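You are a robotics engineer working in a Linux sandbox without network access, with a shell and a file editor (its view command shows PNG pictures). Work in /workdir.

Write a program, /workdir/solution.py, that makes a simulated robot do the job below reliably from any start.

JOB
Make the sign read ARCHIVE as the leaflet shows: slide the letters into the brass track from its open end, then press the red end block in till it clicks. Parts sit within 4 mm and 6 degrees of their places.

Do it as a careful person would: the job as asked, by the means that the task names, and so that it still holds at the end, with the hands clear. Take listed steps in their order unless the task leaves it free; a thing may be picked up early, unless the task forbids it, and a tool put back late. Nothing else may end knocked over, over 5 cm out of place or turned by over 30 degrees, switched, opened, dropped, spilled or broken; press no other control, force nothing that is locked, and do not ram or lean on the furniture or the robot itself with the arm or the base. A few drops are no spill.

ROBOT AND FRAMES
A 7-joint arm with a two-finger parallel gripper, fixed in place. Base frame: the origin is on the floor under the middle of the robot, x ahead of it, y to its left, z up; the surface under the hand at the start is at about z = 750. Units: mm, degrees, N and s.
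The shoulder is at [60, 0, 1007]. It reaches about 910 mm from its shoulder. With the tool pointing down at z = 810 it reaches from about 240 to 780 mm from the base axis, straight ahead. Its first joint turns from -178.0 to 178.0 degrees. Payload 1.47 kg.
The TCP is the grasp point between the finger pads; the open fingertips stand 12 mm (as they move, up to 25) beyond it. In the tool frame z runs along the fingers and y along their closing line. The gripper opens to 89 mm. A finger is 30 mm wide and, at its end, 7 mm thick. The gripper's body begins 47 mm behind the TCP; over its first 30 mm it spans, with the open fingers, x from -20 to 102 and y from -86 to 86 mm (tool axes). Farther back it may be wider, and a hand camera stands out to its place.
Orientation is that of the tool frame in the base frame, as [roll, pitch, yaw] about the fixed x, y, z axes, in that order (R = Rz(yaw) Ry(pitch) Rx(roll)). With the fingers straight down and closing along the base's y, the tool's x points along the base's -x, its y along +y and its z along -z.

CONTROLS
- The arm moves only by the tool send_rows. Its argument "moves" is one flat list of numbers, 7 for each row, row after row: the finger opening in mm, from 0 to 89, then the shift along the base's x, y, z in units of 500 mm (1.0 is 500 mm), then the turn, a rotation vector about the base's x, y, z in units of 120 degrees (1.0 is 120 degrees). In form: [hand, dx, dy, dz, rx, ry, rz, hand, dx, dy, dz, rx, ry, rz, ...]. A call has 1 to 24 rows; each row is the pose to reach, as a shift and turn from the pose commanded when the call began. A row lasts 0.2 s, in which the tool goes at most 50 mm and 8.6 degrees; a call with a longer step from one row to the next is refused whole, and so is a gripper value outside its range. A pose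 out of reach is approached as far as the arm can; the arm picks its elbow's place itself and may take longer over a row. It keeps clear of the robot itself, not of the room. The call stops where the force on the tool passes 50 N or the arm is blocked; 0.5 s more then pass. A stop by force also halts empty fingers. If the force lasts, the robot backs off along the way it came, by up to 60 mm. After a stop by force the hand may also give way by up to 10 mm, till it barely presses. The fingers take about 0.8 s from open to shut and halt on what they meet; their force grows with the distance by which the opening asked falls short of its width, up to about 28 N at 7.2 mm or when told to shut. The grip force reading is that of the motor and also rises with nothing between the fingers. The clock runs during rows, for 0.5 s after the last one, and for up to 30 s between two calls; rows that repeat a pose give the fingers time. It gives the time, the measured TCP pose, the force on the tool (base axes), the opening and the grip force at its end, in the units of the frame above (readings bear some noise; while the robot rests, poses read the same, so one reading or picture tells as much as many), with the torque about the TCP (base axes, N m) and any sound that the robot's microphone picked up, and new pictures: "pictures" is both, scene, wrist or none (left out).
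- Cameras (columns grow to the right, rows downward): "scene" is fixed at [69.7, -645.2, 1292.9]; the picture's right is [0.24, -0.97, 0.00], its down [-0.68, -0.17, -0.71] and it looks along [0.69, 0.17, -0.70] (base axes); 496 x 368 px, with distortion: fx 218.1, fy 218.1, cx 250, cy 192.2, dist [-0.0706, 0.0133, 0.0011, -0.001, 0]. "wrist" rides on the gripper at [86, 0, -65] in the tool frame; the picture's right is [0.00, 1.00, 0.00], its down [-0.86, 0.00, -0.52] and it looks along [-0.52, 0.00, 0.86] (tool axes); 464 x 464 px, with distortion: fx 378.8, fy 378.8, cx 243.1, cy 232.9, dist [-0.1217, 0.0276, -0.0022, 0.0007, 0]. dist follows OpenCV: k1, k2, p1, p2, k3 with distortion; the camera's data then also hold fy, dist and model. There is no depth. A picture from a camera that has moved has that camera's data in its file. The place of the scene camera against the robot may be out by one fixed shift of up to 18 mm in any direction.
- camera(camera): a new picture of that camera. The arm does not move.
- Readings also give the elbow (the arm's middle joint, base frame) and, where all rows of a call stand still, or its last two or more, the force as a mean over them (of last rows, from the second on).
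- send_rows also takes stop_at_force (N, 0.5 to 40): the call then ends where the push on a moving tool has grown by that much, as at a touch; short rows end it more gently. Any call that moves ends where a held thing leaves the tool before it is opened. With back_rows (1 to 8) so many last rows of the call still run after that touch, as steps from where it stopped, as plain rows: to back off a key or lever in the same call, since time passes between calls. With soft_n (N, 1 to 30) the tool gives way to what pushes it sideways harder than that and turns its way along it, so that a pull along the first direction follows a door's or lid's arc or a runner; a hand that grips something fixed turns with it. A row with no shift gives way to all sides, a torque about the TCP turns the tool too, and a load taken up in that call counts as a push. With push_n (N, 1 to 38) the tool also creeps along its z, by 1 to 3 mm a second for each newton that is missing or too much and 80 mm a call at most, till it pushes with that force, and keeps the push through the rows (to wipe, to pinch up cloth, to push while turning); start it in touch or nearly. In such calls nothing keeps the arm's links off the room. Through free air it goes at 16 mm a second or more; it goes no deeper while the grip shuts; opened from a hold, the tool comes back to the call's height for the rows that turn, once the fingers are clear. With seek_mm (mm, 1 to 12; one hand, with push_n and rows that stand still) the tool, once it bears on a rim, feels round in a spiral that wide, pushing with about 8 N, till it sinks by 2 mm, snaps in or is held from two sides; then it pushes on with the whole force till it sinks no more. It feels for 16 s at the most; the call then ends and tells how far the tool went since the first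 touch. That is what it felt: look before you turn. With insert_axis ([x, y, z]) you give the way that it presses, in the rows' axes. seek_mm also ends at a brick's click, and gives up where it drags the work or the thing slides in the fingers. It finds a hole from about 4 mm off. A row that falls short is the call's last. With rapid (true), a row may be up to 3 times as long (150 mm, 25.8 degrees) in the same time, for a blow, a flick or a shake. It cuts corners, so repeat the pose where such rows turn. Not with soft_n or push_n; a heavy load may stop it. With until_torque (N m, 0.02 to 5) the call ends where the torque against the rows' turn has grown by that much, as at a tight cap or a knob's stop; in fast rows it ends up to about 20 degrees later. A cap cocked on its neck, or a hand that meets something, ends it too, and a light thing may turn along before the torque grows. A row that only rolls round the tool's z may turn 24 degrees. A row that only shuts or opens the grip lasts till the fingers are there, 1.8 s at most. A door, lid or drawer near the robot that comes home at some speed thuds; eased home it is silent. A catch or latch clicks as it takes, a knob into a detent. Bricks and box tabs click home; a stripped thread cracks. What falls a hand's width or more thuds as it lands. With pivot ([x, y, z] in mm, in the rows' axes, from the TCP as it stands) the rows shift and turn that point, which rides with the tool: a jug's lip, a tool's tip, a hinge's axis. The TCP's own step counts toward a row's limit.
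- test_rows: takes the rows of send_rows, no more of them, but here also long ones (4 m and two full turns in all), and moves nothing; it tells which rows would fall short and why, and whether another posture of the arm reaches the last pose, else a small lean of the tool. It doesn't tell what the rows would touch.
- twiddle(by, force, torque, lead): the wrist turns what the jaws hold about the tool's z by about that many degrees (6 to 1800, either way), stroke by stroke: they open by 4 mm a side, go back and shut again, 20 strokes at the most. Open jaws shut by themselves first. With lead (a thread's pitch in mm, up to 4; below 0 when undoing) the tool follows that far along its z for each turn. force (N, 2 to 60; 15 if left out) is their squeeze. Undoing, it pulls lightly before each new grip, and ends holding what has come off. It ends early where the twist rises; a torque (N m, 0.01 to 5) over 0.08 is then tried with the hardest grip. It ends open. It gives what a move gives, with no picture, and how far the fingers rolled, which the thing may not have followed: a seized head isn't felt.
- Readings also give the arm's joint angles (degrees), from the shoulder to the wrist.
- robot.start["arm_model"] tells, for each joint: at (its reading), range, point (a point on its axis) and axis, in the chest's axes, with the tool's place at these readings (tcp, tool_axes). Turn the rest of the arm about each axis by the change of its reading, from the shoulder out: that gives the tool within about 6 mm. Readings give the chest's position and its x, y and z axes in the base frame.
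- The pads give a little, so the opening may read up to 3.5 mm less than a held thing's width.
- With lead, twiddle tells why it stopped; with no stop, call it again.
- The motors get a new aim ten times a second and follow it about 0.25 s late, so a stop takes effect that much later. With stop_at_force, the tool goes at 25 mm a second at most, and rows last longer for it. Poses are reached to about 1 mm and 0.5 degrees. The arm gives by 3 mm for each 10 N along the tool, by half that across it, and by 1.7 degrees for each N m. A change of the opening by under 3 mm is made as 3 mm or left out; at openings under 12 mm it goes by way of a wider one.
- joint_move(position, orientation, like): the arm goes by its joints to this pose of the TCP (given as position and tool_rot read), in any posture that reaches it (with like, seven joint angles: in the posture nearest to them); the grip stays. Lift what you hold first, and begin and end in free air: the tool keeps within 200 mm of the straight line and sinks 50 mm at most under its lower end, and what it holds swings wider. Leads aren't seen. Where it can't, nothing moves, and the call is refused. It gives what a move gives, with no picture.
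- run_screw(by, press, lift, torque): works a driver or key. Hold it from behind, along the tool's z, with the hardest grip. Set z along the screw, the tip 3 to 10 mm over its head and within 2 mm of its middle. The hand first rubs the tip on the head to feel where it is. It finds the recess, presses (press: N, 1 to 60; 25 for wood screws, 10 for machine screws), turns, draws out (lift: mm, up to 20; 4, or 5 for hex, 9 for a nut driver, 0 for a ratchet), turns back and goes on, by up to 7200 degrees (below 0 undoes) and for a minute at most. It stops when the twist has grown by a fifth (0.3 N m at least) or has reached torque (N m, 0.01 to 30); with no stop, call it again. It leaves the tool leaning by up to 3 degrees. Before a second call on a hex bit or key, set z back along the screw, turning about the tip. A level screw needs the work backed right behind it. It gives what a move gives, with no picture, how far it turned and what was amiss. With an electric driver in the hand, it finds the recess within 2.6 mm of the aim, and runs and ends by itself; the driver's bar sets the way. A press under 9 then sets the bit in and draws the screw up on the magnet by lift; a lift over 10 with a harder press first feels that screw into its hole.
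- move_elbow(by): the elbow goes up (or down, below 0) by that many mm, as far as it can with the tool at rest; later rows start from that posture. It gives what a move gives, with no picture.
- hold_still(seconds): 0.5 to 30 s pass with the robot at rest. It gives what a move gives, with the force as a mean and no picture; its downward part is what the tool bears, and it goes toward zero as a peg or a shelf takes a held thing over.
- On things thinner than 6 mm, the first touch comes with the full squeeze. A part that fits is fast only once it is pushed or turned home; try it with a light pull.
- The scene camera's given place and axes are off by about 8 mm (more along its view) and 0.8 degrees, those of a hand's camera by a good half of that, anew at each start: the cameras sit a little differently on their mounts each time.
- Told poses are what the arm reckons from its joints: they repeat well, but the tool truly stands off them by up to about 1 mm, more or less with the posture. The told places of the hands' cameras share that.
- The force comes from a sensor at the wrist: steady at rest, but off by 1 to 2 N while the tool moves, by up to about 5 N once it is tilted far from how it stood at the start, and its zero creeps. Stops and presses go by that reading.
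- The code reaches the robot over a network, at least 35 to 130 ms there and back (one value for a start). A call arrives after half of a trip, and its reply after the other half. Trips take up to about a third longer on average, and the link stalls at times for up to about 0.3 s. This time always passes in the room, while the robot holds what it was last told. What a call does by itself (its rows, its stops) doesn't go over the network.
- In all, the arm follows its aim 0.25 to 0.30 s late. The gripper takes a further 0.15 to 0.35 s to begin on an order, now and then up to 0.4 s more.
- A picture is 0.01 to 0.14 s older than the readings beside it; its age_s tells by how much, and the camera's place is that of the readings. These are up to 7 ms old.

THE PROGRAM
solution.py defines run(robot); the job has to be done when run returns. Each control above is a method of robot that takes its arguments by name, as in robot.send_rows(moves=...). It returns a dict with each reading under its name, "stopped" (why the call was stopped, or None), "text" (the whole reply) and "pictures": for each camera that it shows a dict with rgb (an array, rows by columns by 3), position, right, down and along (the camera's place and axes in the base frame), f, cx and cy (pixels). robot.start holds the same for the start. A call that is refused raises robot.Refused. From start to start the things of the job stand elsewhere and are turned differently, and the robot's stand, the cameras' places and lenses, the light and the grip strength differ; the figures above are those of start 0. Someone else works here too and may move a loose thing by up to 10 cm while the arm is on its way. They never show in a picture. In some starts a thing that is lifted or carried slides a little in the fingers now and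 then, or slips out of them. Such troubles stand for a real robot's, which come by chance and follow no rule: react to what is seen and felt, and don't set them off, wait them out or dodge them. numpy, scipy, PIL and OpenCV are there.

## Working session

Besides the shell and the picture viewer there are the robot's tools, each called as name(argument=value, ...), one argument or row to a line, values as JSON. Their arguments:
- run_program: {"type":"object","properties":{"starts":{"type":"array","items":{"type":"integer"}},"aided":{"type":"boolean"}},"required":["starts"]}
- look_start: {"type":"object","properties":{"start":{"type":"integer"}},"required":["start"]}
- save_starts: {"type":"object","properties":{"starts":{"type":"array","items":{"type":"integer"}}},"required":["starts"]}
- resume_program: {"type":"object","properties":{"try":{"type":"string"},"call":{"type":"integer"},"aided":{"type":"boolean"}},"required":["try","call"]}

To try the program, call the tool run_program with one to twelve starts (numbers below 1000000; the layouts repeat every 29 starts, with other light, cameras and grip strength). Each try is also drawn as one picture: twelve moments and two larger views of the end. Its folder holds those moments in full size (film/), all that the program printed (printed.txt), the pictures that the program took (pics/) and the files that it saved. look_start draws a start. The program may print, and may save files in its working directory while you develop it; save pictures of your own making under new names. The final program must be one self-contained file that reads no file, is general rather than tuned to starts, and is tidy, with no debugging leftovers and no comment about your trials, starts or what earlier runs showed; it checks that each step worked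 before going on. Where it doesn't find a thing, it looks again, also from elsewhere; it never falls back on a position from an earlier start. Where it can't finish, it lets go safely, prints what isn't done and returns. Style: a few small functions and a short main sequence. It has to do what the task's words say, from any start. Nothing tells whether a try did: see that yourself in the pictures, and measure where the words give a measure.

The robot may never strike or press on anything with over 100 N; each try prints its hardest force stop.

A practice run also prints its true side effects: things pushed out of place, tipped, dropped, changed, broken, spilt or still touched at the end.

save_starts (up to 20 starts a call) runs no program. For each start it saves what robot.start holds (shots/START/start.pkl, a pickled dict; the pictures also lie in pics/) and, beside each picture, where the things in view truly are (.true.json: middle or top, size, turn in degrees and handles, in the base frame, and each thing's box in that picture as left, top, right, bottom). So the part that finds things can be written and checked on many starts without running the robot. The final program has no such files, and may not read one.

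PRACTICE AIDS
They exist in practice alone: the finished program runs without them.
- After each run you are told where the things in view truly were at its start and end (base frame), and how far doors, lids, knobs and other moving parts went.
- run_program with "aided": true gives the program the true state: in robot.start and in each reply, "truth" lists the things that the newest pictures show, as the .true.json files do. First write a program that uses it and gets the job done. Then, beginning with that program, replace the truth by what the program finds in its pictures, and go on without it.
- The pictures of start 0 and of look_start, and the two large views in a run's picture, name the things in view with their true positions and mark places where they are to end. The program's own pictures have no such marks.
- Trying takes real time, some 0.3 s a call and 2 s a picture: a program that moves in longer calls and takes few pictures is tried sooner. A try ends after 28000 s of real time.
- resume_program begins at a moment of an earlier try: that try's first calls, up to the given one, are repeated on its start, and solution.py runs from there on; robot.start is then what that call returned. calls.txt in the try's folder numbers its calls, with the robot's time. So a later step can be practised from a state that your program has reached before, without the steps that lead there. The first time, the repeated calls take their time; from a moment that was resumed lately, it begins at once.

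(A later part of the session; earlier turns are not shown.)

```bash
cd /workdir; cat src/a_base.py src/e_arm.py src/f_travel.py
```

```text
"""Set the word ARCHIVE in the brass track of a letter sign and lock it with the end block.

Units are mm, degrees and N. A pose is a 4 x 4 matrix. A part's frame has its origin under the
middle of its foot, x along its width, z up, and its letter on the -y face. The frames of the board
and of the track lie under the middle of the green mat and of the plinth, at floor level, with x
toward the track's open end and y toward the leaflet.
"""
import re
from dataclasses import dataclass, field, replace
from functools import lru_cache
from itertools import compress, cycle, permutations, product

import cv2
import numpy as np
from scipy.ndimage import maximum_filter
from scipy.spatial.transform import Rotation

WORD, SPARES = "ARCHIVE", ("N", "F")
BLOCK = "end block"
WIDTH = {"A": 29, "R": 26, "C": 27, "H": 28, "I": 15, "V": 30, "E": 24, "N": 31, "F": 22, BLOCK: 32}

DESK, BOARD_TOP, MAT_TOP, PLINTH_TOP, TRACK_FLOOR, TRACK_TOP = 750, 762, 762.6, 783, 785, 791
FOLDER_TOP, LEAFLET_WIDTH = 767, 420
CLOSED_END, POCKET_START, POCKET_END = -106.5, 74.3, 107.5
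BOARD = ((-275, -58, DESK), (275, 162, BOARD_TOP))
BOARD_RIM = ((-275, 154, BOARD_TOP), (275, 162, 778))
PLINTH = ((-114.5, -30, MAT_TOP), (114.5, 30, PLINTH_TOP))
RAIL = ((-110.5, -12.5, PLINTH_TOP), (110.7, 12.5, TRACK_TOP))
END_STOP = ((-110.5, -12.5, TRACK_TOP), (CLOSED_END, 12.5, 807))
SIGN = (PLINTH, RAIL, END_STOP)
FINGER_ROOM = ((-110, -32, 779), (165, 32, 900))


class Trouble(Exception):
    """A step did not work out."""


# ---------------------------------------------------------------- geometry

def shift(x=0.0, y=0.0, z=0.0):
    pose = np.eye(4)
    pose[:3, 3] = x, y, z
    return pose


def turn(x=0.0, y=0.0, z=0.0):
    """The pose that turns by this rotation vector."""
    pose = np.eye(4)
    pose[:3, :3] = cv2.Rodrigues(np.radians([x, y, z]))[0]
    return pose


def nudge(step):
    return shift(*step[:3]) @ turn(*step[3:6])


inv = np.linalg.inv
norm = np.linalg.norm
DOWN = turn(y=180)


def apply(pose, points):
    return np.asarray(points) @ pose[:3, :3].T + pose[:3, 3]


def apply_all(poses, points):
    return points @ poses[:, :3, :3].transpose(0, 2, 1) + poses[:, None, :3, 3]


def rotvec(pose):
    return Rotation.from_matrix(pose[:3, :3]).as_rotvec(degrees=True)


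def apart(a, b):
    return norm(a[:3, 3] - b[:3, 3])


def bearing(vector):
    return np.degrees(np.arctan2(vector[1], vector[0]))


def corners(box):
    return np.array(list(product(*zip(*box))), float)


def grown(box, by):
    return np.subtract(box[0], by), np.add(box[1], by)


def box_distance(points, box):
    """Distance of points from a box, negative inside it."""
    out = np.maximum(np.subtract(box[0], points), np.subtract(points, box[1]))
    return norm(np.maximum(out, 0), axis=-1) + np.minimum(out.max(-1), 0)


def hidden(points, eye, boxes):
    """Which points have one of the boxes between them and the eye."""
    ray = eye - points + 1e-7
    blocked = np.zeros(ray.shape[:-1], bool)
    for low, high in boxes:
        a, b = (low - points) / ray, (high - points) / ray
        enter, leave = np.minimum(a, b).max(-1), np.maximum(a, b).min(-1)
        blocked |= (leave > np.maximum(enter, 0) + 1e-4) & (enter < 1)
    return blocked


def part_boxes(width, block):
    if block:
        return ((-16, -8.9, 0), (16, 8.9, 8.2)), ((-12.5, -5.5, 8.2), (12.5, 5.5, 24))
    half = width / 2
    return ((-half, -9, 0), (half, 9, 4)), ((-half, -6, 4), (half, 6, 40))


@lru_cache(None)
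def creases(boxes, spacing):
    """Points along the edges of a body made of boxes, and the edges' directions."""
    points, directions = [], []
    for box, axis in product(boxes, range(3)):
        along, side, up = np.roll(np.eye(3), -axis, 0)
        length = box[1][axis] - box[0][axis]
        count = max(1, round(length / spacing))
        for corner in corners(box)[corners(box)[:, axis] == box[0][axis]]:
            edge = corner + np.outer((np.arange(count) + 0.5) * length / count, along)
            filled = sum(np.any([box_distance(edge + a * side + b * up, c) < 0 for c in boxes], 0)
                         for a, b in product((-0.1, 0.1), repeat=2))
            points += list(edge[filled % 2 == 1])
            directions += [along] * int((filled % 2).sum())
    return np.array(points), np.array(directions)


@dataclass(eq=False)
class Part:
    """A letter tile or the end block; a tile has no name until its letter has been read."""
    pose: np.ndarray
    width: float
    name: str = None
    fit: float = 0.0
    evidence: float = 0.0

    @property
    def boxes(self):
        return part_boxes(self.width, self.name == BLOCK)

    @property
    def height(self):
        return self.boxes[1][1][2]

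    @property
    def centre(self):
        return apply(self.pose, [0, 0, self.height / 2])

    @property
    def upright(self):
        return self.pose[2, 2] > 0.95

    def is_at(self, pose):
        return apart(self.pose, pose) < 30 and norm(rotvec(inv(pose) @ self.pose)) < 22

    def edges(self, spacing=2.5):
        nominal = round(self.width)
        points, directions = creases(part_boxes(nominal, self.name == BLOCK), spacing)
        return points * [self.width / nominal, 1, 1], directions


@dataclass
class Bench:
    """What is known of the desk. `spares` holds the first poses of the tiles that the word does not use."""
    board: np.ndarray
    track: np.ndarray
    loose: list = field(default_factory=list)
    placed: list = field(default_factory=list)
    clutter: list = field(default_factory=list)
    leaflet: float = 0.0
    spares: dict = field(default_factory=dict)
    upset: set = field(default_factory=set)

    def slot(self, name):
        """The part as it is to sit in the finished sign."""
        if name == BLOCK:
            return self.in_pocket(name)
        x = CLOSED_END + sum(WIDTH[letter] for letter in WORD[:WORD.index(name)]) + WIDTH[name] / 2
        return Part(self.track @ shift(x, 0, TRACK_FLOOR), WIDTH[name], name)

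    def in_pocket(self, name):
        return Part(self.track @ shift((POCKET_START + POCKET_END) / 2, 0, TRACK_FLOOR), WIDTH[name], name)

    def in_track(self, part):
        """Whether the part stands in the track, the right way round."""
        local = inv(self.track) @ part.pose
        x, y, z = local[:3, 3]
        square = abs(local[0, 0]) > 0.98 if part.name == BLOCK else np.diag(local).min() > 0.992
        return part.upright and square and CLOSED_END < x < POCKET_END and abs(y) < 2.5 and z < TRACK_FLOOR + 3.5

    def fixtures(self):
        """Bodies, as (pose, boxes), that a part may rest on."""
        return [(self.board, (BOARD, BOARD_RIM)), (self.track, SIGN), *self.clutter]

    def parts(self):
        return self.loose + [self.slot(name) for name in self.placed]

    def bodies(self, but=None):
        """All bodies on the desk, less the part that is at `but`."""
        return self.fixtures() + [(part.pose, part.boxes) for part in self.parts()
                                  if but is None or norm(part.centre - but.centre) > 10]

    def vacant(self, spot):
        """Whether no known part is at this spot, seen from above."""
        column = np.linspace([*spot[:2], DESK], [*spot[:2], DESK + 80], 17)
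        return all(box_distance(apply(inv(part.pose), column), part.boxes[1]).min() > 4 for part in self.parts())

    def headroom(self, points):
        """How far points keep from the leaflet's slope behind the board and from the back of the desk."""
        x, y, z = np.moveaxis(apply(inv(self.board), points), -1, 0)
        beside = np.minimum.reduce([abs(x - self.leaflet) - LEAFLET_WIDTH / 2 - 8, 300 - y, x + 360])
        return np.maximum(0.89 * (BOARD[1][1] + 6 - y) + 0.45 * (z - DESK), beside)

    def ground(self, points):
        """The height of the surface under these points."""
        level = np.full(np.shape(points)[:-1], float(DESK))
        for pose, boxes in self.fixtures():
            flat = apply(inv(pose), points)[..., :2]
            for low, high in boxes[:2]:
                level = np.maximum(level, high[2] * (box_distance(flat, (low[:2], high[:2])) < 0))
        return level


# ---------------------------------------------------------------- the arm

def pose_of(reading):
    pose = shift(*reading["position"])
    pose[:3, :3] = Rotation.from_euler("xyz", reading["tool_rot"], degrees=True).as_matrix()
    return pose


class Kinematics:
    """The arm's chain of joints; works on many postures at once."""

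    def __init__(self, start):
        model, chest = start["arm_model"], np.array(start["chest axes"])
        self.zero, self.limits = np.array(model["at"]), np.array(model["range"])
        self.tool = shift(*model["tcp"] @ chest + start["chest position"])
        self.tool[:3, :3] = Rotation.from_matrix((model["tool_axes"] @ chest).T).as_matrix()
        self.points = model["point"] @ chest + start["chest position"]
        self.axes = model["axis"] @ chest
        self.axes /= norm(self.axes, axis=1, keepdims=True)

    def forward(self, postures):
        """The tool's poses, and each joint's place and axis."""
        chain = np.tile(np.eye(4), (len(postures), 1, 1))
        joint, points, axes = chain.copy(), [], []
        for point, axis, angles in zip(self.points, self.axes, (postures - self.zero).T):
            points.append(chain[:, :3, :3] @ point + chain[:, :3, 3])
            axes.append(chain[:, :3, :3] @ axis)
            joint[:, :3, :3] = Rotation.from_rotvec(np.outer(angles, axis), degrees=True).as_matrix()
            joint[:, :3, 3] = point - joint[:, :3, :3] @ point
            chain = chain @ joint
        return chain @ self.tool, np.stack(points, 1), np.stack(axes, 1)

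    def solve(self, goals):
        """Elbow-up postures for these poses, and which of them get there with room to spare."""
        goals = np.reshape(goals, (-1, 4, 4))
        postures = np.tile([0.0, 20, 0, 100, 0, 60, 0], (len(goals), 1))
        postures[:, 0] = bearing((goals[:, :3, 3] - 250 * goals[:, :3, 2] - self.points[0]).T)
        roll = inv(self.forward(postures)[0]) @ goals
        postures[:, 6] = bearing((roll[:, 1, 0] - roll[:, 0, 1], roll[:, 0, 0] + roll[:, 1, 1]))
        ease = np.array([1, 1, 0.15, 1, 1, 1, 1])
        for _ in range(25):
            tool, points, axes = self.forward(postures)
            twist = Rotation.from_matrix(goals[:, :3, :3] @ tool[:, :3, :3].transpose(0, 2, 1)).as_rotvec()
            error = np.hstack([(goals - tool)[:, :3, 3] / 300, twist])
            effect = np.concatenate([np.cross(axes, tool[:, None, :3, 3] - points) / 300, axes], 2) * ease[:, None]
            damped = effect.transpose(0, 2, 1) @ effect + 0.002 * np.eye(6)
            step = (effect @ np.linalg.solve(damped, error[..., None]))[..., 0] * ease
            postures += np.degrees(step / np.maximum(1, abs(step).max(1, keepdims=True) / 0.3))
        postures[:, 6] = (postures[:, 6] + 180) % 360 - 180
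        spare = np.minimum(postures - self.limits[:, 0], self.limits[:, 1] - postures)
        within = (spare > 6).all(1) & (spare[:, 6] > 6 + 0.3 * abs(postures[:, 4]))
        return postures, within & (norm(error, axis=1) < 0.003) & (postures[:, 3] > 33)


class Arm:
    """The robot's controls in terms of poses, with its newest reading and its load (a part and its grasp)."""

    def __init__(self, robot):
        self.robot, self.reading = robot, robot.start
        self.kinematics = Kinematics(robot.start)
        self.mount = np.eye(4)
        self.grip = min(self.opening, 89.0)
        self.load, self.tried = None, []
        self.heard_click = False

    @property
    def pose(self):
        return pose_of(self.reading)

    @property
    def posture(self):
        return np.array(self.reading["joint angles"])

    @property
    def opening(self):
        return self.reading["gripper_width"]

    @property
    def force(self):
        return np.array(self.reading.get("mean force") or self.reading["contact_force"])

    def misgiving(self, tool):
        """A cost for going once more to a pose that has been tried already."""
        return sum(60 for pose in self.tried if apart(pose, tool) < 10 and norm((pose - tool)[:3, :3]) < 0.45)

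    def send(self, steps, **options):
        """Run rows given as shifts and turns from the present aim; True if nothing stopped them."""
        rows = np.c_[np.full(len(steps), self.grip), np.divide(steps, [500] * 3 + [120] * 3)]
        self.reading = self.robot.send_rows(moves=rows.ravel().tolist(), **options)
        log("send", np.round(steps[-1], 1), len(steps), options, brief(self.reading))  # DBG
        self.heard_click |= bool(re.search(r"heard:.*(snap|click)", self.reading["text"]))
        return not self.reading["stopped"]

    def move(self, goal, pace=40.0, **options):
        """Go straight to a pose at `pace` mm a row; True if nothing stopped the move."""
        way = np.r_[(goal - self.pose)[:3, 3], rotvec(goal @ inv(self.pose))]
        rows = max(norm(way[:3]) / pace, norm(way[3:]) / 8, 1)
        calls = int(np.ceil(rows / 23))
        shares = np.minimum(np.arange(1, np.ceil(rows / calls) + 2) / np.ceil(rows / calls), 1) / calls
        return all(self.send(np.outer(shares, way), **options) for _ in range(calls))

    def swing(self, goal, posture):
        """Go by the joints, or along the same way by rows where the robot refuses that."""
        angles = Rotation.from_matrix(goal[:3, :3]).as_euler("xyz", degrees=True)
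        try:
            self.reading = self.robot.joint_move(position=goal[:3, 3].tolist(), orientation=angles.tolist(),
                                                 like=posture.tolist())
        except self.robot.Refused:
            log("REFUSED", self.posture.round(), posture.round(), goal[:3, 3])  # DBG
            postures = np.linspace(self.posture, posture, 2 + int(abs(posture - self.posture).max() / 30))
            for pose in self.kinematics.forward(postures[1:])[0]:
                if not self.move(pose):
                    break
        log("swing", posture.round(), "dq", abs(posture - self.posture).max().round(), brief(self.reading))  # DBG
        if self.reading["stopped"] or apart(self.pose, goal) > 6:
            raise Trouble((self.reading["stopped"] or "the arm fell short").split(";")[0])

        self.grip = opening
        self.send(np.zeros((3, 6)))

    def look(self):
        reply = self.robot.camera(camera="wrist")
        keep(reply, self)  # DBG
        return Picture(reply["pictures"]["wrist"], self.pose, self.opening, self.mount)


# ---------------------------------------------------------------- moving about without touching

CRUISE = 895
HAND_BODY = [((-22, -62, -77), (22, 62, -47)), ((-42, -60, -150), (42, 60, -77)),
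             ((22, -26, -110), (104, 26, -47)), ((-46, -46, -290), (46, 46, -150))]


@lru_cache(None)
def hand_points(opening):
    """Points over the fingers, the gripper's body, the camera and the wrist, in the tool frame."""
    fingers = finger_boxes(opening)
    return np.vstack([corners(box) for box in fingers + HAND_BODY] + [creases((box,), 7)[0] for box in fingers[::4]]
                     + [creases((box,), 20)[0] for box in fingers[1::4] + fingers[2::4] + HAND_BODY[:3]])


def gaps(points, bench, but=None):
    """Each point's distance from the desk and from all that stands on it."""
    gap = np.minimum(points[..., 2] - DESK, bench.headroom(points))
    low = points[..., 2] < DESK + 125
    near = gap[low]
    for pose, boxes in bench.bodies(but):
        local = apply(inv(pose), points[low])
        near = np.minimum.reduce([near] + [box_distance(local, box) for box in boxes])
    gap[low] = near
    return gap


def clearance(poses, opening, bench, but=None):
    return gaps(apply_all(np.reshape(poses, (-1, 4, 4)), hand_points(round(opening))), bench, but).min(1)


def links_clear(arm, bench, postures):
    joints = arm.kinematics.forward(postures)[1]
    return gaps(np.linspace(joints[:, 3], joints[:, 5], 6, axis=1), bench).min(1) > 75


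def reachable(arm, bench, *stages):
    """Which ways the arm can follow in one posture; each stage holds one pose of every way."""
    postures, solved = arm.kinematics.solve(stages)
    fine = (solved & links_clear(arm, bench, postures)).reshape(len(stages), -1).all(0)
    return fine & (np.ptp(postures.reshape(len(stages), -1, 7), axis=0).max(1) < 50)


def over(arm, bench, pose):
    """A pose at cruising height over this one, drawn in toward the robot where the reach needs it."""
    inward = -pose[:2, 3] / norm(pose[:2, 3])
    poses = np.array([shift(*inward * by, max(CRUISE - pose[2, 3], 0)) @ pose for by in (0, 12, 25, 40, 60)])
    return poses[np.argmax(reachable(arm, bench, poses))]


def can_descend(arm, bench, *way):
    """Whether the arm can come down from cruising height and follow these poses."""
    return reachable(arm, bench, over(arm, bench, way[0]), *way)[0]


def swing_is_clear(arm, bench, first, last):
    """Whether the joints' straight way keeps the hand, and what it may hold, off everything."""
    postures = np.linspace(first, last, 30)
    poses = arm.kinematics.forward(postures)[0]
    places = poses[:, :3, 3]
    direct = norm(places - np.linspace(places[0], places[-1], 30), axis=1).max() < 170
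    level = places[:, 2].min() > min(places[0, 2], places[-1, 2]) - 30
    load = gaps(apply_all(poses, corners(((-20, -15, 25), (20, 15, 50)))), bench).min() > 8
    return (direct and level and load and clearance(poses, arm.opening, bench).min() > 12
            and links_clear(arm, bench, postures).all())


def home_pose(bench):
    return bench.board @ shift(0, -90, CRUISE + 10) @ turn(z=-90) @ DOWN


def rise(arm, bench):
    if arm.pose[2, 3] < CRUISE - 5:
        arm.move(over(arm, bench, arm.pose), 25)


def feel(arm, goal, pace, force):
    """Go straight toward a pose; True if the hand met something. A stop counts only if its force lasts at rest."""
    way, idle = (goal - arm.pose)[:3, 3], arm.force
    step = np.r_[1.2 * way / (norm(way) + 1e-6), 0, 0, 0]
    for _ in range(8):
        if arm.move(goal, pace, stop_at_force=force):
            return False
        for steps in (1, 2):
            arm.send([step] * 3)
            if norm(arm.force - idle) > 1.8:
                arm.send([-steps * step] * 2)
                return True
    return True


def approach(arm, goal, force=6):
    """Go straight to a pose where nothing should be in the way, and come back if something is."""
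    start = arm.pose
    if feel(arm, goal, 5, force) and apart(arm.pose, goal) > 3:
        arm.move(start, 15)
        raise Trouble("the hand met something on its way")


def eased(pose, share, higher):
    """A pose higher up and toward the wrist, with this share of the hand's lean taken out."""
    axis = np.cross(pose[:3, 2], [0, 0, -1])
    lean = np.degrees(np.arctan2(norm(axis), -pose[2, 2]))
    easier = turn(*share * lean * axis / (norm(axis) + 1e-9)) @ pose
    easier[:3, 3] = *(pose[:2, 3] - 120 * share * pose[:2, 2]), CRUISE + higher
    return easier


def travel(arm, bench, goal):
    """Go up to cruising height, across by the joints, and down to the goal."""
    rise(arm, bench)
    stops = np.array([over(arm, bench, goal), home_pose(bench)]
                     + [eased(pose, *how) for how in ((0.5, 10), (1, 10), (0.5, 70), (0, 70)) for pose in (arm.pose, goal)])
    postures, solved = arm.kinematics.solve(stops)
    between = np.flatnonzero(solved[1:] & solved[0]) + 1
    for route in ([*via, 0] for count in range(4) for via in permutations(between, count)):
        legs = zip([arm.posture, *postures[route]], postures[route])
        if solved[0] and all(swing_is_clear(arm, bench, *leg) for leg in legs):
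            if len(route) > 1: log("ROUTE", *route)  # DBG
            for stop in route:
                arm.swing(stops[stop], postures[stop])
            return approach(arm, goal) if apart(arm.pose, goal) > 4 else None
    raise Trouble("the arm has no clear way")


# ---------------------------------------------------------------- looking

def view_pose(target, heading, dip, distance):
    """The tool's pose when its camera looks at the target with this heading and dip."""
    return shift(*target) @ turn(z=heading) @ turn(y=dip - 59) @ DOWN @ shift(0.517 * distance - 86, 0, 65 - 0.856 * distance)


def look_at(arm, bench, target, heading, dip, distance):
    """A picture of the target from as nearly that side as the arm can get."""
    options = sorted(product(range(-160, 161, 16), (0, 10, 20, -20 if dip > 90 else -40), (0, 50)),
                     key=lambda option: np.abs(option) @ [1, 2.2, 0.25])
    poses = np.array([view_pose(target, heading + aside, dip - lower, distance + 3 * max(lower, 0) + farther)
                      for aside, lower, farther in options])
    for pose in poses[reachable(arm, bench, poses)]:
        if clearance(pose, 89, bench)[0] > 25 and can_descend(arm, bench, pose):
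            travel(arm, bench, pose)
            return arm.look()
    raise Trouble("no place to look from")


def open_up(arm, bench):
    rise(arm, bench)
    if arm.grip < 88:
        arm.set_grip(89)


def find_board(arm):
    """Turn the wrist camera round where the hand is; failing that, from higher up and to both sides."""
    pictures, start = [], arm.pose
    for aside, higher in ((0, 0), (0, 50), (-35, 50), (35, 50)):
        place = turn(z=aside) @ shift(z=higher) @ start
        poses = np.array([place @ turn(z=roll) for roll in range(0, 360, 60)])
        postures, solved = arm.kinematics.solve(poses)
        for index in np.argsort(-postures[:, 6] * np.sign(arm.posture[6])):
            if solved[index]:
                arm.swing(poses[index], postures[index])
                pictures.append(arm.look())
        match, board = locate_board(pictures)
        log("BOARD", match, board if board is None else board[:2, 3])  # DBG
        if match > 0.6:
            return Bench(board, board)
    raise Trouble("the parts board was not found")


def survey(arm, bench, spread=0):
    """Pictures of the board and the desk round it from all sides; `spread` shifts and turns the views."""
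    open_up(arm, bench)
    rounds = ((0, 62, 12, (-330, -130, 70, 270)), (0, 62, -200, (270, 70, -130, -330)),
              (-90, 75, -18, (-270, -90, 90, 270)), (-105, 100, 140, (320, 220, -280)),
              (180, 62, 12, (-270, -70, 130, 330)), (180, 62, -200, (330, 130, -70, -270)),
              (90, 55, 42, (-270, -90, 90, 270)))
    yaw = bearing(bench.board[:, 0])
    return [look_at(arm, bench, apply(bench.board, [x * (1 + 0.25 * spread), y - 40 * spread, BOARD_TOP]),
                    yaw + heading + 20 * spread, dip, 300)
            for heading, dip, y, stations in rounds for x in stations]


def take_stock(pictures, bench):
    """Work out afresh where the sign and all loose parts are."""
    tiles = [(part.pose, part.boxes) for part in map(bench.slot, bench.placed)]
    sign = refine(Sign(bench.track), pictures, tiles, LEVEL)
    log("SIGN", sign.dbg2, (inv(bench.board) @ sign.pose)[:3, 3], rotvec(inv(bench.board) @ sign.pose))  # DBG
    if sign.fit < 0.35:
        sign = search_sign(pictures, bench)
    if sign.fit < 0.35:
        raise Trouble("the brass track was not found")
    bench.track, bench.leaflet = sign.pose, find_leaflet(pictures, bench)
    bench.loose, bench.clutter = [], find_clutter(pictures, bench) or bench.clutter
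    find_parts(pictures, bench)
    dump("stock", len(pictures), bench.board, bench.track, bench.placed)  # DBG


def inspect(arm, bench, part):
    """Look at both faces of a part from close by, and note it anew if it is there."""
    open_up(arm, bench)
    facing = bearing(part.pose[:, 1] if abs(part.pose[2, 1]) < 0.7 else part.pose[:, 0])
    pictures = [look_at(arm, bench, part.centre, facing + aside, 52, 215) for aside in (25, 155, 270)]
    bench.loose = [other for other in bench.loose if other is not part]
    seen = part_at(part.centre, pictures, bench, part.name == BLOCK, thorough=True)
    if seen:
        admit(seen, bench)
    else:
        find_parts(pictures, bench)


def read_the_rest(arm, bench):
    for tile in [part for part in bench.loose if not part.name]:
        inspect(arm, bench, tile)


def look_round(arm, bench, spread):
    """Take stock again, with a close look at the last place of each part that has gone missing."""
    before = bench.loose
    take_stock(survey(arm, bench, spread), bench)
    read_the_rest(arm, bench)
    for part in before:
        if not any(norm(other.centre - part.centre) < 15 or part.name and other.name == part.name for other in bench.loose):
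            inspect(arm, bench, part)
    for name, home in bench.spares.items():
        # A spare that stands upright well away from its place has been put there by someone else.
        if not any(part.name == name and part.upright and (part.is_at(home) or apart(part.pose, home) > 30)
                   for part in bench.loose):
            bench.upset.add(name)


def get_bearings(arm, bench):
    """Calibrate the camera on the mat and find all parts."""
    pictures = []
    for spread in (0, 0.5):
        pictures += survey(arm, bench, spread)
        bench.board, agreeing = calibrate(pictures, bench.board, arm.mount)
        log("CAL", agreeing, arm.mount[:3, 3], rotvec(arm.mount), bench.board[:2, 3])  # DBG
        if agreeing > 0.5:
            bench.track = bench.board
            take_stock(pictures, bench)
            read_the_rest(arm, bench)
            bench.spares = {part.name: part.pose for part in bench.loose if part.name in SPARES and part.upright}
            return
    raise Trouble("the green mat was not found")
```

```bash
cd /workdir; cat src/g_handle.py src/z_main.py
```

```text
# ---------------------------------------------------------------- picking up and putting down

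STANDOFF = 50


@dataclass
class Grasp:
    """A way to hold a part: the tool's pose in the part's frame and the width between the fingers.

    `rest` is the most nearly upright way in which the hand can then put the part on a level surface.
    A rough grasp is not square to two faces, so the part may turn as the fingers shut.
    """
    tool: np.ndarray
    span: float
    rest: np.ndarray
    rough: bool = False

    @property
    def fits_pocket(self):
        return not self.rough and abs(self.tool[1, 1]) > 0.99 and self.tool[2, 2] < -0.85


@lru_cache(None)
def grips(width, block):
    """For each pair of faces: their distance, tool poses that grip them, and the share of them gripped."""
    foot, body = part_boxes(width, block)
    height, found = body[1][2], []
    for closing, face, span in ((turn(z=90), foot if block else body, width), (turn(), body, 2 * body[1][1]),
                                (turn(x=90), body, height)):
        rolls = [shift(z=height / 2) @ closing @ turn(y=roll) @ turn(z=flip)
                 for roll, flip in product(range(0, 360, 10), (0, 180))]
        offsets = [shift(aside, 0, depth - fingertip(span)) for aside, depth in product(range(-12, 13, 3), range(-9, 13))]
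        tools = (np.array(rolls)[:, None] @ offsets).reshape(-1, 4, 4)
        pad = (-15, -99, -15), (15, 99, fingertip(span))
        counts = np.where(abs(closing[:3, 1]) > 0.5, 1, 9)
        patches = face[0] + np.subtract(face[1], face[0]) * (np.indices(counts).reshape(3, -1).T + 0.5) / counts
        share = np.clip(0.5 - box_distance(apply_all(inv(tools), patches), pad) / 3, 0, 1).mean(1)
        off_foot = span > 13 or box_distance(apply_all(inv(tools), creases((foot,), 6)[0]), pad).min(1) > 2.5
        sound = (share > 0.25) & off_foot
        found.append((span, tools[sound], share[sound]))
    return found


def lean_cost(tools, span):
    """What it costs to lean the hand so over a surface at height 0; infinite where it would touch."""
    points = np.vstack([corners(box) for box in finger_boxes(span) + HAND_BODY])
    heights = tools[:, 2, :3] @ points.T + tools[:, 2, 3:]
    room = (heights - np.where(points[:, 2] < -30, 9, 0)).min(1)
    lean = np.degrees(np.arccos(np.clip(-tools[:, 2, 2], -1, 1)))
    cost = 0.008 * lean ** 2 + 4 * np.maximum(3.5 - room, 0)
    return np.where((room > 1.8) & (lean < 72) & (abs(tools[:, 2, 1]) < 0.5), cost, np.inf)


def grasp_options(part):
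    """Grasps and their costs; the cheapest are broad, steep ones from which the part can be stood up."""
    block, options = part.name == BLOCK, []
    tip = 24 if block else 8
    rests = [(0, turn()), (25, turn(x=tip)), (25, turn(x=-tip))]
    rests += [(120, pose @ flip) for pose in lying_poses(block)[block:] for flip in (turn(), turn(z=180))]
    rests = [(extra, grounded(part, pose)) for extra, pose in rests]
    for span, tools, share in grips(round(part.width), block):
        putting = np.array([extra + lean_cost(pose @ tools, span) for extra, pose in rests])
        aside = abs(apply_all(inv(tools), np.array([[0, 0, part.height / 2]]))[:, 0, 0])
        cost = (1.3 * lean_cost(grounded(part, part.pose) @ tools, span) + putting.min(0)
                + 14 / np.minimum(share, 0.6) + 10 * share + 0.5 * aside)
        options += [(cost[i], Grasp(tools[i], span, rests[putting[:, i].argmin()][1]))
                    for i in np.flatnonzero(np.isfinite(cost))]
    return [(cost + 100 * (not grasp.fits_pocket), grasp) for cost, grasp in options]


def rough_options(part):
    """Grasps across the part's outline from any side, good only for moving it as it lies, and their costs."""
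    rest, options = grounded(part, part.pose), []
    outline = apply(rest, part.edges(1)[0])
    for yaw in range(0, 360, 10):
        across = apply(turn(z=-yaw), outline)[:, 1]
        span = np.ptp(across)
        middle = turn(z=yaw) @ shift(y=across.min() + span / 2)
        for lean, aside, higher in product(range(-45, 46, 9), (-7, 0, 7), (0, 3)):
            tips = max(outline[:, 2].max() - 22, 3.5 + 15 * abs(np.sin(np.radians(lean)))) + higher
            tool = middle @ shift(aside, 0, tips) @ turn(y=lean) @ DOWN @ shift(z=-fingertip(span))
            cost = 210 + 2.5 * span + 0.02 * lean ** 2 + 3 * abs(aside) + 8 * higher
            options.append((cost, Grasp(inv(rest) @ tool, span, rest, rough=True)))
    return options


def plan_grasp(arm, bench, part):
    """The best grasp that is free and within reach, and the opening to come in with."""
    options, best = sorted(grasp_options(part) + rough_options(part), key=lambda o: o[0]), (np.inf, None, None)
    while options and options[0][0] < best[0]:
        batch, options = options[:200], options[200:]
        tools = part.pose @ np.array([grasp.tool for _, grasp in batch])
        usable = reachable(arm, bench, tools, tools @ shift(z=-STANDOFF))
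        for (cost, grasp), tool in compress(zip(batch, tools), usable):
            cost += arm.misgiving(tool)
            if (cost >= best[0] or clearance(tool, grasp.span, bench, part)[0] < 1.5
                    or not can_descend(arm, bench, tool @ shift(z=-STANDOFF), tool)):
                continue
            cost += 100 * (grasp.fits_pocket and bool(part.name) and pocket_pose(arm, bench, part, grasp) is None)
            way_in = [tool @ shift(z=-back) for back in (0, 12, 25, STANDOFF)]
            for spare, extra in ((22, 0), (14, 8), (8, 30), (5, 120)):
                room = clearance(shift(z=2) @ way_in, grasp.span + spare, bench, part).min()
                total = cost + extra + 12 * max(3.8 - room, 0)
                if room > 1 and total < best[0]:
                    best = total, grasp, grasp.span + spare
    if best[1] is None:
        raise Trouble("no grasp is free and within reach")
    log("GRASP", part.name, round(best[0]), "span", best[1].span, "open", best[2], "tool in part", best[1].tool[:3, 1:].T.ravel(), "lean", np.degrees(np.arccos([-(part.pose @ best[1].tool)[2, 2], -(best[1].rest @ best[1].tool)[2, 2]*.99999, best[1].rest[2, 2]])).round())  # DBG
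    return best[1:]


def pocket_pose(arm, bench, part, grasp):
    """How the part is turned in the track's frame when this grasp sets it in the pocket, or None."""
    flips = [turn()] if part.name != BLOCK else [turn(z=180 * (grasp.tool[0, 0] < 0))]
    for flip in flips if part.name and grasp.fits_pocket else []:
        tool = bench.in_pocket(part.name).pose @ flip @ grasp.tool
        way_in = [shift(z=up) @ tool for up in (0, 20, 60)]
        if clearance(way_in, grasp.span + 10, bench, part).min() > 2 and can_descend(arm, bench, *way_in):
            return flip
    return None


def holds(arm, grasp):
    return (6 if grasp.rough else grasp.span - 4.5) < arm.opening < grasp.span + 2.5


def check_hold(arm, grasp):
    if not holds(arm, grasp):
        raise Trouble("the part is not in the fingers")


def see_part(arm, bench, part):
    """The part as a new picture shows it, if it is still in its place."""
    seen = refine(part, [arm.look()], bench.bodies(part), UNMOVED, (5, 4, 3, 2))
    log("PRE", seen.dbg2, round(seen.evidence), seen.centre - part.centre, rotvec(seen.pose @ inv(part.pose)))  # DBG
    dump("pre", seen.pose, seen.width, seen.name)  # DBG
    if seen.fit < 0.3 or norm(seen.centre - part.centre) > 4:
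        raise Trouble("the part is not where it was")
    return seen


def pick_up(arm, bench, part):
    """Take the part from the desk; its grasp."""
    grasp, opening = plan_grasp(arm, bench, part)
    arm.tried.append(part.pose @ grasp.tool)
    standoff = part.pose @ grasp.tool @ shift(z=-STANDOFF)
    open_up(arm, bench)
    travel(arm, bench, over(arm, bench, standoff))
    arm.set_grip(opening)
    approach(arm, standoff)
    seen = see_part(arm, bench, part)
    approach(arm, seen.pose @ grasp.tool, 5)
    arm.set_grip(0 if grasp.rough else grasp.span - 9)
    hold = inv(seen.pose) @ arm.pose
    hold[:3, 3] += grasp.tool[:3, 1] * ((grasp.tool - hold)[:3, 3] @ grasp.tool[:3, 1])
    hold[:3, :3] = grasp.tool[:3, :3]
    grasp = replace(grasp, tool=hold, span=max(arm.opening + 1, 10) if grasp.rough else grasp.span)
    if not holds(arm, grasp):
        let_go(arm, opening)
        raise Trouble("the fingers missed the part")
    bench.loose.remove(part)
    arm.load = part, grasp
    arm.move(shift(z=12) @ arm.pose @ shift(z=-8), 6)
    arm.move(shift(z=12) @ standoff, 12)
    rise(arm, bench)
    check_hold(arm, grasp)
    return grasp


def let_go(arm, opening):
    """Open the fingers and draw them back off the part."""
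    arm.set_grip(min(opening, 89))
    arm.load = None
    arm.move(arm.pose @ shift(z=-STANDOFF), 10)


def slipped_poses(picture, held):
    """The held part's likeliest poses if it has slid or turned between the fingers."""
    pad = picture.tool @ shift(z=15)
    slips = np.array(list(product(range(-9, 10), range(-6, 15), range(-24, 25, 3))))
    poses = np.array([pad @ shift(x, 0, z) @ turn(y=angle) for x, z, angle in slips]) @ inv(pad) @ held.pose
    points, directions = held.edges()
    across = abs(directions @ (inv(held.pose) @ pad)[:3, 1])
    pixels, tangent = picture.tangents(apply_all(poses, points), directions @ poses[:, :3, :3].transpose(0, 2, 1))
    shown = ~hidden(points, apply_all(inv(poses), picture.eye[None]), held.boxes)
    score = ((picture.alignment(pixels, tangent) - 0.3) * shown) @ (0.2 + across) / across.sum()
    return poses[np.argsort(abs(slips) @ [0.012, 0.008, 0.005] - score)[:6]]


def see_hold(arm, picture, part, grasp):
    """The grasp as the picture shows it. A part's place along the fingers is taken over only if it clearly slipped."""
    check_hold(arm, grasp)
    held = replace(part, pose=picture.tool @ inv(grasp.tool))

    def slip(fit):
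        """How far the fit lies down from the held part, how far aside of it, and how much it is turned."""
        moved = fit.centre - held.centre
        return np.array([abs(moved[2]), norm(moved[:2]), norm(rotvec(fit.pose @ inv(held.pose)))])

    def merit(fit):
        votes, counts = edge_votes(fit, [picture], [])
        return (votes / (counts + 3)) @ (0.2 + abs(grasp.tool[:3, 1])) - slip(fit) @ [0.015, 0.04, 0.025]

    sunk = [picture.tool @ shift(*-by * picture.tool[2, :3] * [1, 0, 1]) @ inv(grasp.tool) for by in range(0, 13, 2)]
    fits = [refine(replace(part, pose=pose), [picture], [], IN_HAND, (4, 3, 2), picture.tool)
            for pose in (*sunk, *slipped_poses(picture, held))]
    best = max(fits, key=merit)
    for f in {fits[0], best}: log("HOLD", f is best, f.dbg2, round(merit(f), 2), (f.centre - held.centre) @ picture.tool[:3, :3], rotvec(inv(picture.tool) @ f.pose @ grasp.tool)[1].round(1))  # DBG
    dump("hold", best.pose, best.width, best.name, held.pose)  # DBG
    if (slip(best) < [2, 2.5, 3]).all():
        return replace(grasp, tool=grasp.tool @ shift(y=(held.centre - best.centre) @ picture.tool[:3, 1]))
    return replace(grasp, tool=inv(best.pose) @ picture.tool)


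def can_put(arm, bench, place, grasp):
    tool = place @ grasp.tool
    way = np.array([tool, tool @ shift(z=-STANDOFF), shift(z=40) @ tool, shift(z=CRUISE - tool[2, 3]) @ tool])
    return reachable(arm, bench, *way)[0] and clearance(shift(z=6) @ way, grasp.span + 16, bench).min() > 6


def free_place(arm, bench, grasp):
    """A pose for the held part on the bare desk before the board from which it is easy to take again."""
    spots = apply(bench.board, plan_grid(np.arange(-300, 301, 50), (-105, -150, -195), DESK)).reshape(-1, 3)
    places = np.array([shift(*spot) @ turn(z=yaw) @ grasp.rest for spot in spots for yaw in range(0, 360, 20)])
    tools = places @ grasp.tool
    postures, _ = arm.kinematics.solve(tools)
    low, high = arm.kinematics.limits.T
    strain = np.maximum(40 - np.minimum(postures - low, high - postures), 0).sum(1) + np.maximum(30 - abs(postures[:, 5]), 0)
    crowding = sum(np.maximum(130 - norm(places[:, :3, 3] - other.centre, axis=1), 0) for other in bench.loose)
    reach = norm(places[:, :2, 3] - arm.kinematics.points[0, :2], axis=1)
    brink = -apply(inv(bench.board), places[:, :3, 3])[:, 1]
    cost = 2 * (strain + crowding) + 0.6 * brink + 0.3 * abs(reach - 490) + 0.05 * norm((tools - arm.pose)[:, :2, 3], axis=1)
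    for index in np.argsort(cost + [arm.misgiving(tool) for tool in tools]):
        if can_put(arm, bench, places[index], grasp):
            return places[index]
    raise Trouble("no free place on the desk")


def touch_down(arm, depth, force=3):
    """Lower the hand slowly, by `depth` at most; True if it touched."""
    return feel(arm, shift(z=-depth) @ arm.pose, 1.2, force)


def put_down(arm, bench, place=None):
    """Put the held part in this pose, or else on the bare desk as upright as it goes, and look at it there."""
    part, grasp = arm.load
    if place is None or not can_put(arm, bench, place, grasp):
        place = free_place(arm, bench, grasp)
    arm.tried.append(place @ grasp.tool)
    travel(arm, bench, shift(z=30) @ place @ grasp.tool)
    if not grasp.rough:
        grasp = see_hold(arm, arm.look(), part, grasp)
    if not feel(arm, shift(z=8) @ place @ grasp.tool, 4, 4):
        touch_down(arm, 20)
    log("PUT", (arm.pose - place @ grasp.tool)[:3, 3])  # DBG
    let_go(arm, grasp.span + 16)
    inspect(arm, bench, replace(part, pose=place))


# ---------------------------------------------------------------- loading the track

def see_track(pictures, bench, bodies=()):
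    tiles = [(part.pose, part.boxes) for part in bench.parts()]
    sign = refine(Sign(bench.track), pictures, [*tiles, *bodies], LEVEL, (6, 4, 3, 2))
    log("TRACK", sign.dbg2, (inv(bench.board) @ sign.pose @ shift(91))[:3, 3], rotvec(inv(bench.board) @ sign.pose))  # DBG
    if sign.fit < 0.3:
        raise Trouble("the track is not where it was")
    bench.track = sign.pose


def aim(arm, point, target):
    """Bring a point of the tool frame as near to the target as the arm's steps allow."""
    for gain in (1, 0.7, 0.5, 0.5):
        error = target - apply(arm.pose, point)
        if abs(error[:2]).max() < 0.55:
            break
        arm.send([np.r_[gain * error, 0, 0, 0]] * 2)


def find_pocket(arm, bench, seated, grasp, force):
    """Lower the held part at spots round the tool's seated pose; True once its foot sinks below the rim."""
    foot, rim = inv(grasp.tool)[:3, 3], TRACK_TOP - TRACK_FLOOR + 0.8
    for offset in ((0, 0), (0, 0.8), (0, -0.8), (1, 0), (-1, 0), (1, 0.8), (-1, -0.8), (1, -0.8), (-1, 0.8),
                   (2, 0), (-2, 0), (0, 1.6), (0, -1.6), (0, 0)):
        goal = shift(*bench.track[:3, :3] @ [*offset, rim + 3]) @ seated
        arm.move(goal, 5)
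        aim(arm, foot, apply(goal, foot))
        touch_down(arm, rim + 8, force)
        check_hold(arm, grasp)
        height = (arm.pose - seated)[2, 3]
        log("SEAT", offset, (apply(arm.pose, foot) - apply(seated, foot)) @ bench.track[:3, :3], arm.force)  # DBG
        # A foot that holds against a light pull has gone in as well.
        if height < rim - 3.4 or feel(arm, shift(z=4) @ arm.pose, 0.7, 2.5):
            touch_down(arm, 5)
            return True
        rim = max(rim, height)
    return False


def set_in_pocket(arm, bench, part, grasp, flip):
    """Lower the held part into the pocket at the track's open end and let go of it."""
    def hover(height):
        return shift(z=height) @ bench.in_pocket(part.name).pose @ flip @ grasp.tool

    travel(arm, bench, shift(z=CRUISE - hover(0)[2, 3]) @ shift(*-45 * hover(0)[:2, 0]) @ hover(0))
    pictures = [arm.look()]
    grasp = see_hold(arm, pictures[0], part, grasp)
    arm.move(shift(z=CRUISE - hover(0)[2, 3]) @ hover(0), 20)
    approach(arm, hover(18))
    pictures.append(arm.look())
    grasp = see_hold(arm, pictures[1], part, grasp)
    see_track(pictures, bench, [(pictures[1].tool @ inv(grasp.tool), part.boxes)])
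    arm.load = part, grasp
    if not find_pocket(arm, bench, hover(0), grasp, 8 if part.name == BLOCK else 3):
        put_down(arm, bench)
        if part.name == BLOCK:
            slide_home(arm, bench, WORD[-1])
        raise Trouble("the part does not go into the pocket")
    let_go(arm, grasp.span + 10)


def pusher(arm, bench, x, tips):
    """The pose that has the shut fingers' middle at x along the track and their tips at that height."""
    heading = 180 * (arm.pose[:3, 0] @ bench.track[:3, 0] > 0)
    return bench.track @ shift(x, 0, tips + fingertip(0)) @ turn(z=heading) @ DOWN


def slide_home(arm, bench, letter):
    """Push the tile from the pocket along the track until it meets its neighbour."""
    def behind(x, higher=0):
        return pusher(arm, bench, x + 15, TRACK_TOP + 4 + higher)

    home = apply(inv(bench.track), bench.slot(letter).centre)[0] + WIDTH[letter] / 2
    travel(arm, bench, over(arm, bench, behind(POCKET_END + 4)))
    arm.set_grip(0)
    approach(arm, behind(POCKET_END + 4))
    arm.move(behind(home + 4), 4, stop_at_force=3)
    for force in (2.5, 4, 6):
        met = not arm.move(behind(home - 3), 0.5, stop_at_force=force)
        short = (arm.pose - behind(home))[:3, 3] @ bench.track[:3, 0]
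        log("SLID", letter, met, round(short, 1))  # DBG
        arm.move(behind(home + short + 4), 4)
        if short < 3.5:
            break
    rise(arm, bench)
    if not met or short >= 3.5:
        raise Trouble("the tile did not slide home")


def press_home(arm, bench):
    """Press the end block down with the shut fingers, giving way to side forces, until it clicks."""
    above = pusher(arm, bench, POCKET_START + 18.5, TRACK_FLOOR + 36)
    travel(arm, bench, over(arm, bench, above))
    arm.set_grip(0)
    approach(arm, above)
    idle = arm.force
    if touch_down(arm, 16):
        for _ in range(30):
            push = arm.force - idle
            if push[2] > 44 or arm.heard_click:
                break
            arm.send([np.r_[np.clip(0.15 * push[:2], -1, 1), -2 if push[2] < 38 else -1, 0, 0, 0]] * 2)
        if arm.heard_click:
            arm.send([[0, 0, -1.5, 0, 0, 0]] * 3)
    log("PRESSED", arm.heard_click, arm.force - idle, arm.pose[2, 3] - 24.4 - 24 - TRACK_FLOOR)  # DBG
    arm.send(np.outer(np.arange(1, 13), [0, 0, 4, 0, 0, 0]))
    if not arm.heard_click:
        raise Trouble("the end block did not click")


# ---------------------------------------------------------------- the job

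def seek(bench, name):
    """The part of this name, or else the tile with a hidden letter that is most likely to be it."""
    unread = [part for part in bench.loose if not part.name and name != BLOCK and abs(part.width - WIDTH[name]) < 3]
    choice = [part for part in bench.loose if part.name == name] or unread
    if not choice:
        raise Trouble("the part is not in sight")
    return min(choice, key=lambda part: abs(part.width - WIDTH[name]))


def advance(arm, bench, name):
    """One move toward getting the part into the sign; True once it is there.

    A part that is in the way, unread or not held right for the pocket is first put on the bare desk.
    """
    part = seek(bench, name)
    if not (part.name and bench.in_track(part)):
        in_the_way = [other for other in bench.loose if box_distance(apply(inv(bench.track), other.centre), FINGER_ROOM) < 0]
        part = next((other for other in in_the_way if other is not part), part)
        grasp = pick_up(arm, bench, part)
        flip = pocket_pose(arm, bench, part, grasp) if part.name == name else None
        if flip is None:
            bench.upset |= {part.name} & set(bench.spares)
            put_down(arm, bench)
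            return False
        set_in_pocket(arm, bench, part, grasp, flip)
    if name == BLOCK:
        press_home(arm, bench)
    else:
        slide_home(arm, bench, name)
    bench.loose = [other for other in bench.loose if other is not part]
    bench.placed.append(name)
    return True


def put_back(arm, bench, name):
    """One move toward standing a spare tile as it stood at first; True once it does."""
    part, home = seek(bench, name), bench.spares[name]
    if part.name and part.is_at(home):
        return True
    grasp = pick_up(arm, bench, part)
    put_down(arm, bench, home if part.name and grasp.fits_pocket else None)
    return False


def empty_hand(arm, bench):
    if arm.load and holds(arm, arm.load[1]):
        put_down(arm, bench)
    arm.load = None


def persist(arm, bench, step, name):
    """Repeat a step on one part until it is done; after each setback, look at the whole desk again."""
    spreads, in_doubt = cycle((0, 0.4, -0.5, 1.2)), False
    arm.tried.clear()
    for _ in range(20):
        try:
            log("STEP", name, time.process_time())  # DBG
            if in_doubt:
                empty_hand(arm, bench)
                look_round(arm, bench, next(spreads))
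            if step(arm, bench, name):
                return
            in_doubt = False
        except Trouble as trouble:
            print(f"{name}: {trouble}; looking again")
            log("TROUBLE", name, trouble)  # DBG
            if _ > 10: break  # DBG
            in_doubt = True
    raise Trouble(f"{name} could not be put in place")


def is_seen(slot, pictures, bench):
    """Whether the pictures show the part in its place in the sign."""
    if slot.name == BLOCK:
        seen = refine(slot, pictures, bench.bodies(slot), UNMOVED)
        log("CHECK", seen.dbg2, seen.centre - slot.centre)  # DBG
        return seen.fit > 0.2 and apart(seen.pose, slot.pose) < 4
    tiles = [Part(slot.pose @ shift(along), slot.width) for along in (-3, -1.5, 0, 1.5, 3)]
    for tile in tiles:
        read_letter(tile, pictures, [])
    return any(tile.name == slot.name for tile in tiles)


def check_sign(arm, bench):
    """Look at the sign from the front; the parts that are not seen in their places."""
    open_up(arm, bench)
    pictures = [look_at(arm, bench, apply(bench.track, [x, 0, 800]), bearing(bench.track[:, 1]) + 0.4 * x, 45, 250)
                for x in (-60, 10, 80)]
    see_track(pictures, bench)
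    return [name for name in bench.placed if not is_seen(bench.slot(name), pictures, bench)]


def clear_off(arm, bench):
    """Leave the hand empty and above the desk."""
    try:
        empty_hand(arm, bench)
        travel(arm, bench, shift(z=70) @ home_pose(bench))
    except (Trouble, arm.robot.Refused):
        if arm.load:
            touch_down(arm, arm.pose[2, 3] - DESK)
            let_go(arm, arm.opening + 16)
        rise(arm, bench)


def run(robot):
    arm, bench, undone = Arm(robot), None, [*WORD, BLOCK]
    try:
        bench = find_board(arm)
        get_bearings(arm, bench)
        while undone:
            persist(arm, bench, advance, undone[0])
            undone.pop(0)
        while bench.upset:
            persist(arm, bench, put_back, bench.upset.pop())
        undone = check_sign(arm, bench)
    except (Trouble, robot.Refused) as trouble:
        print(f"Stopped: {trouble}")
    if bench:
        clear_off(arm, bench)
    print("Not in place: " + ", ".join(undone) if undone else f"The sign reads {WORD} and the end block is home.")
```

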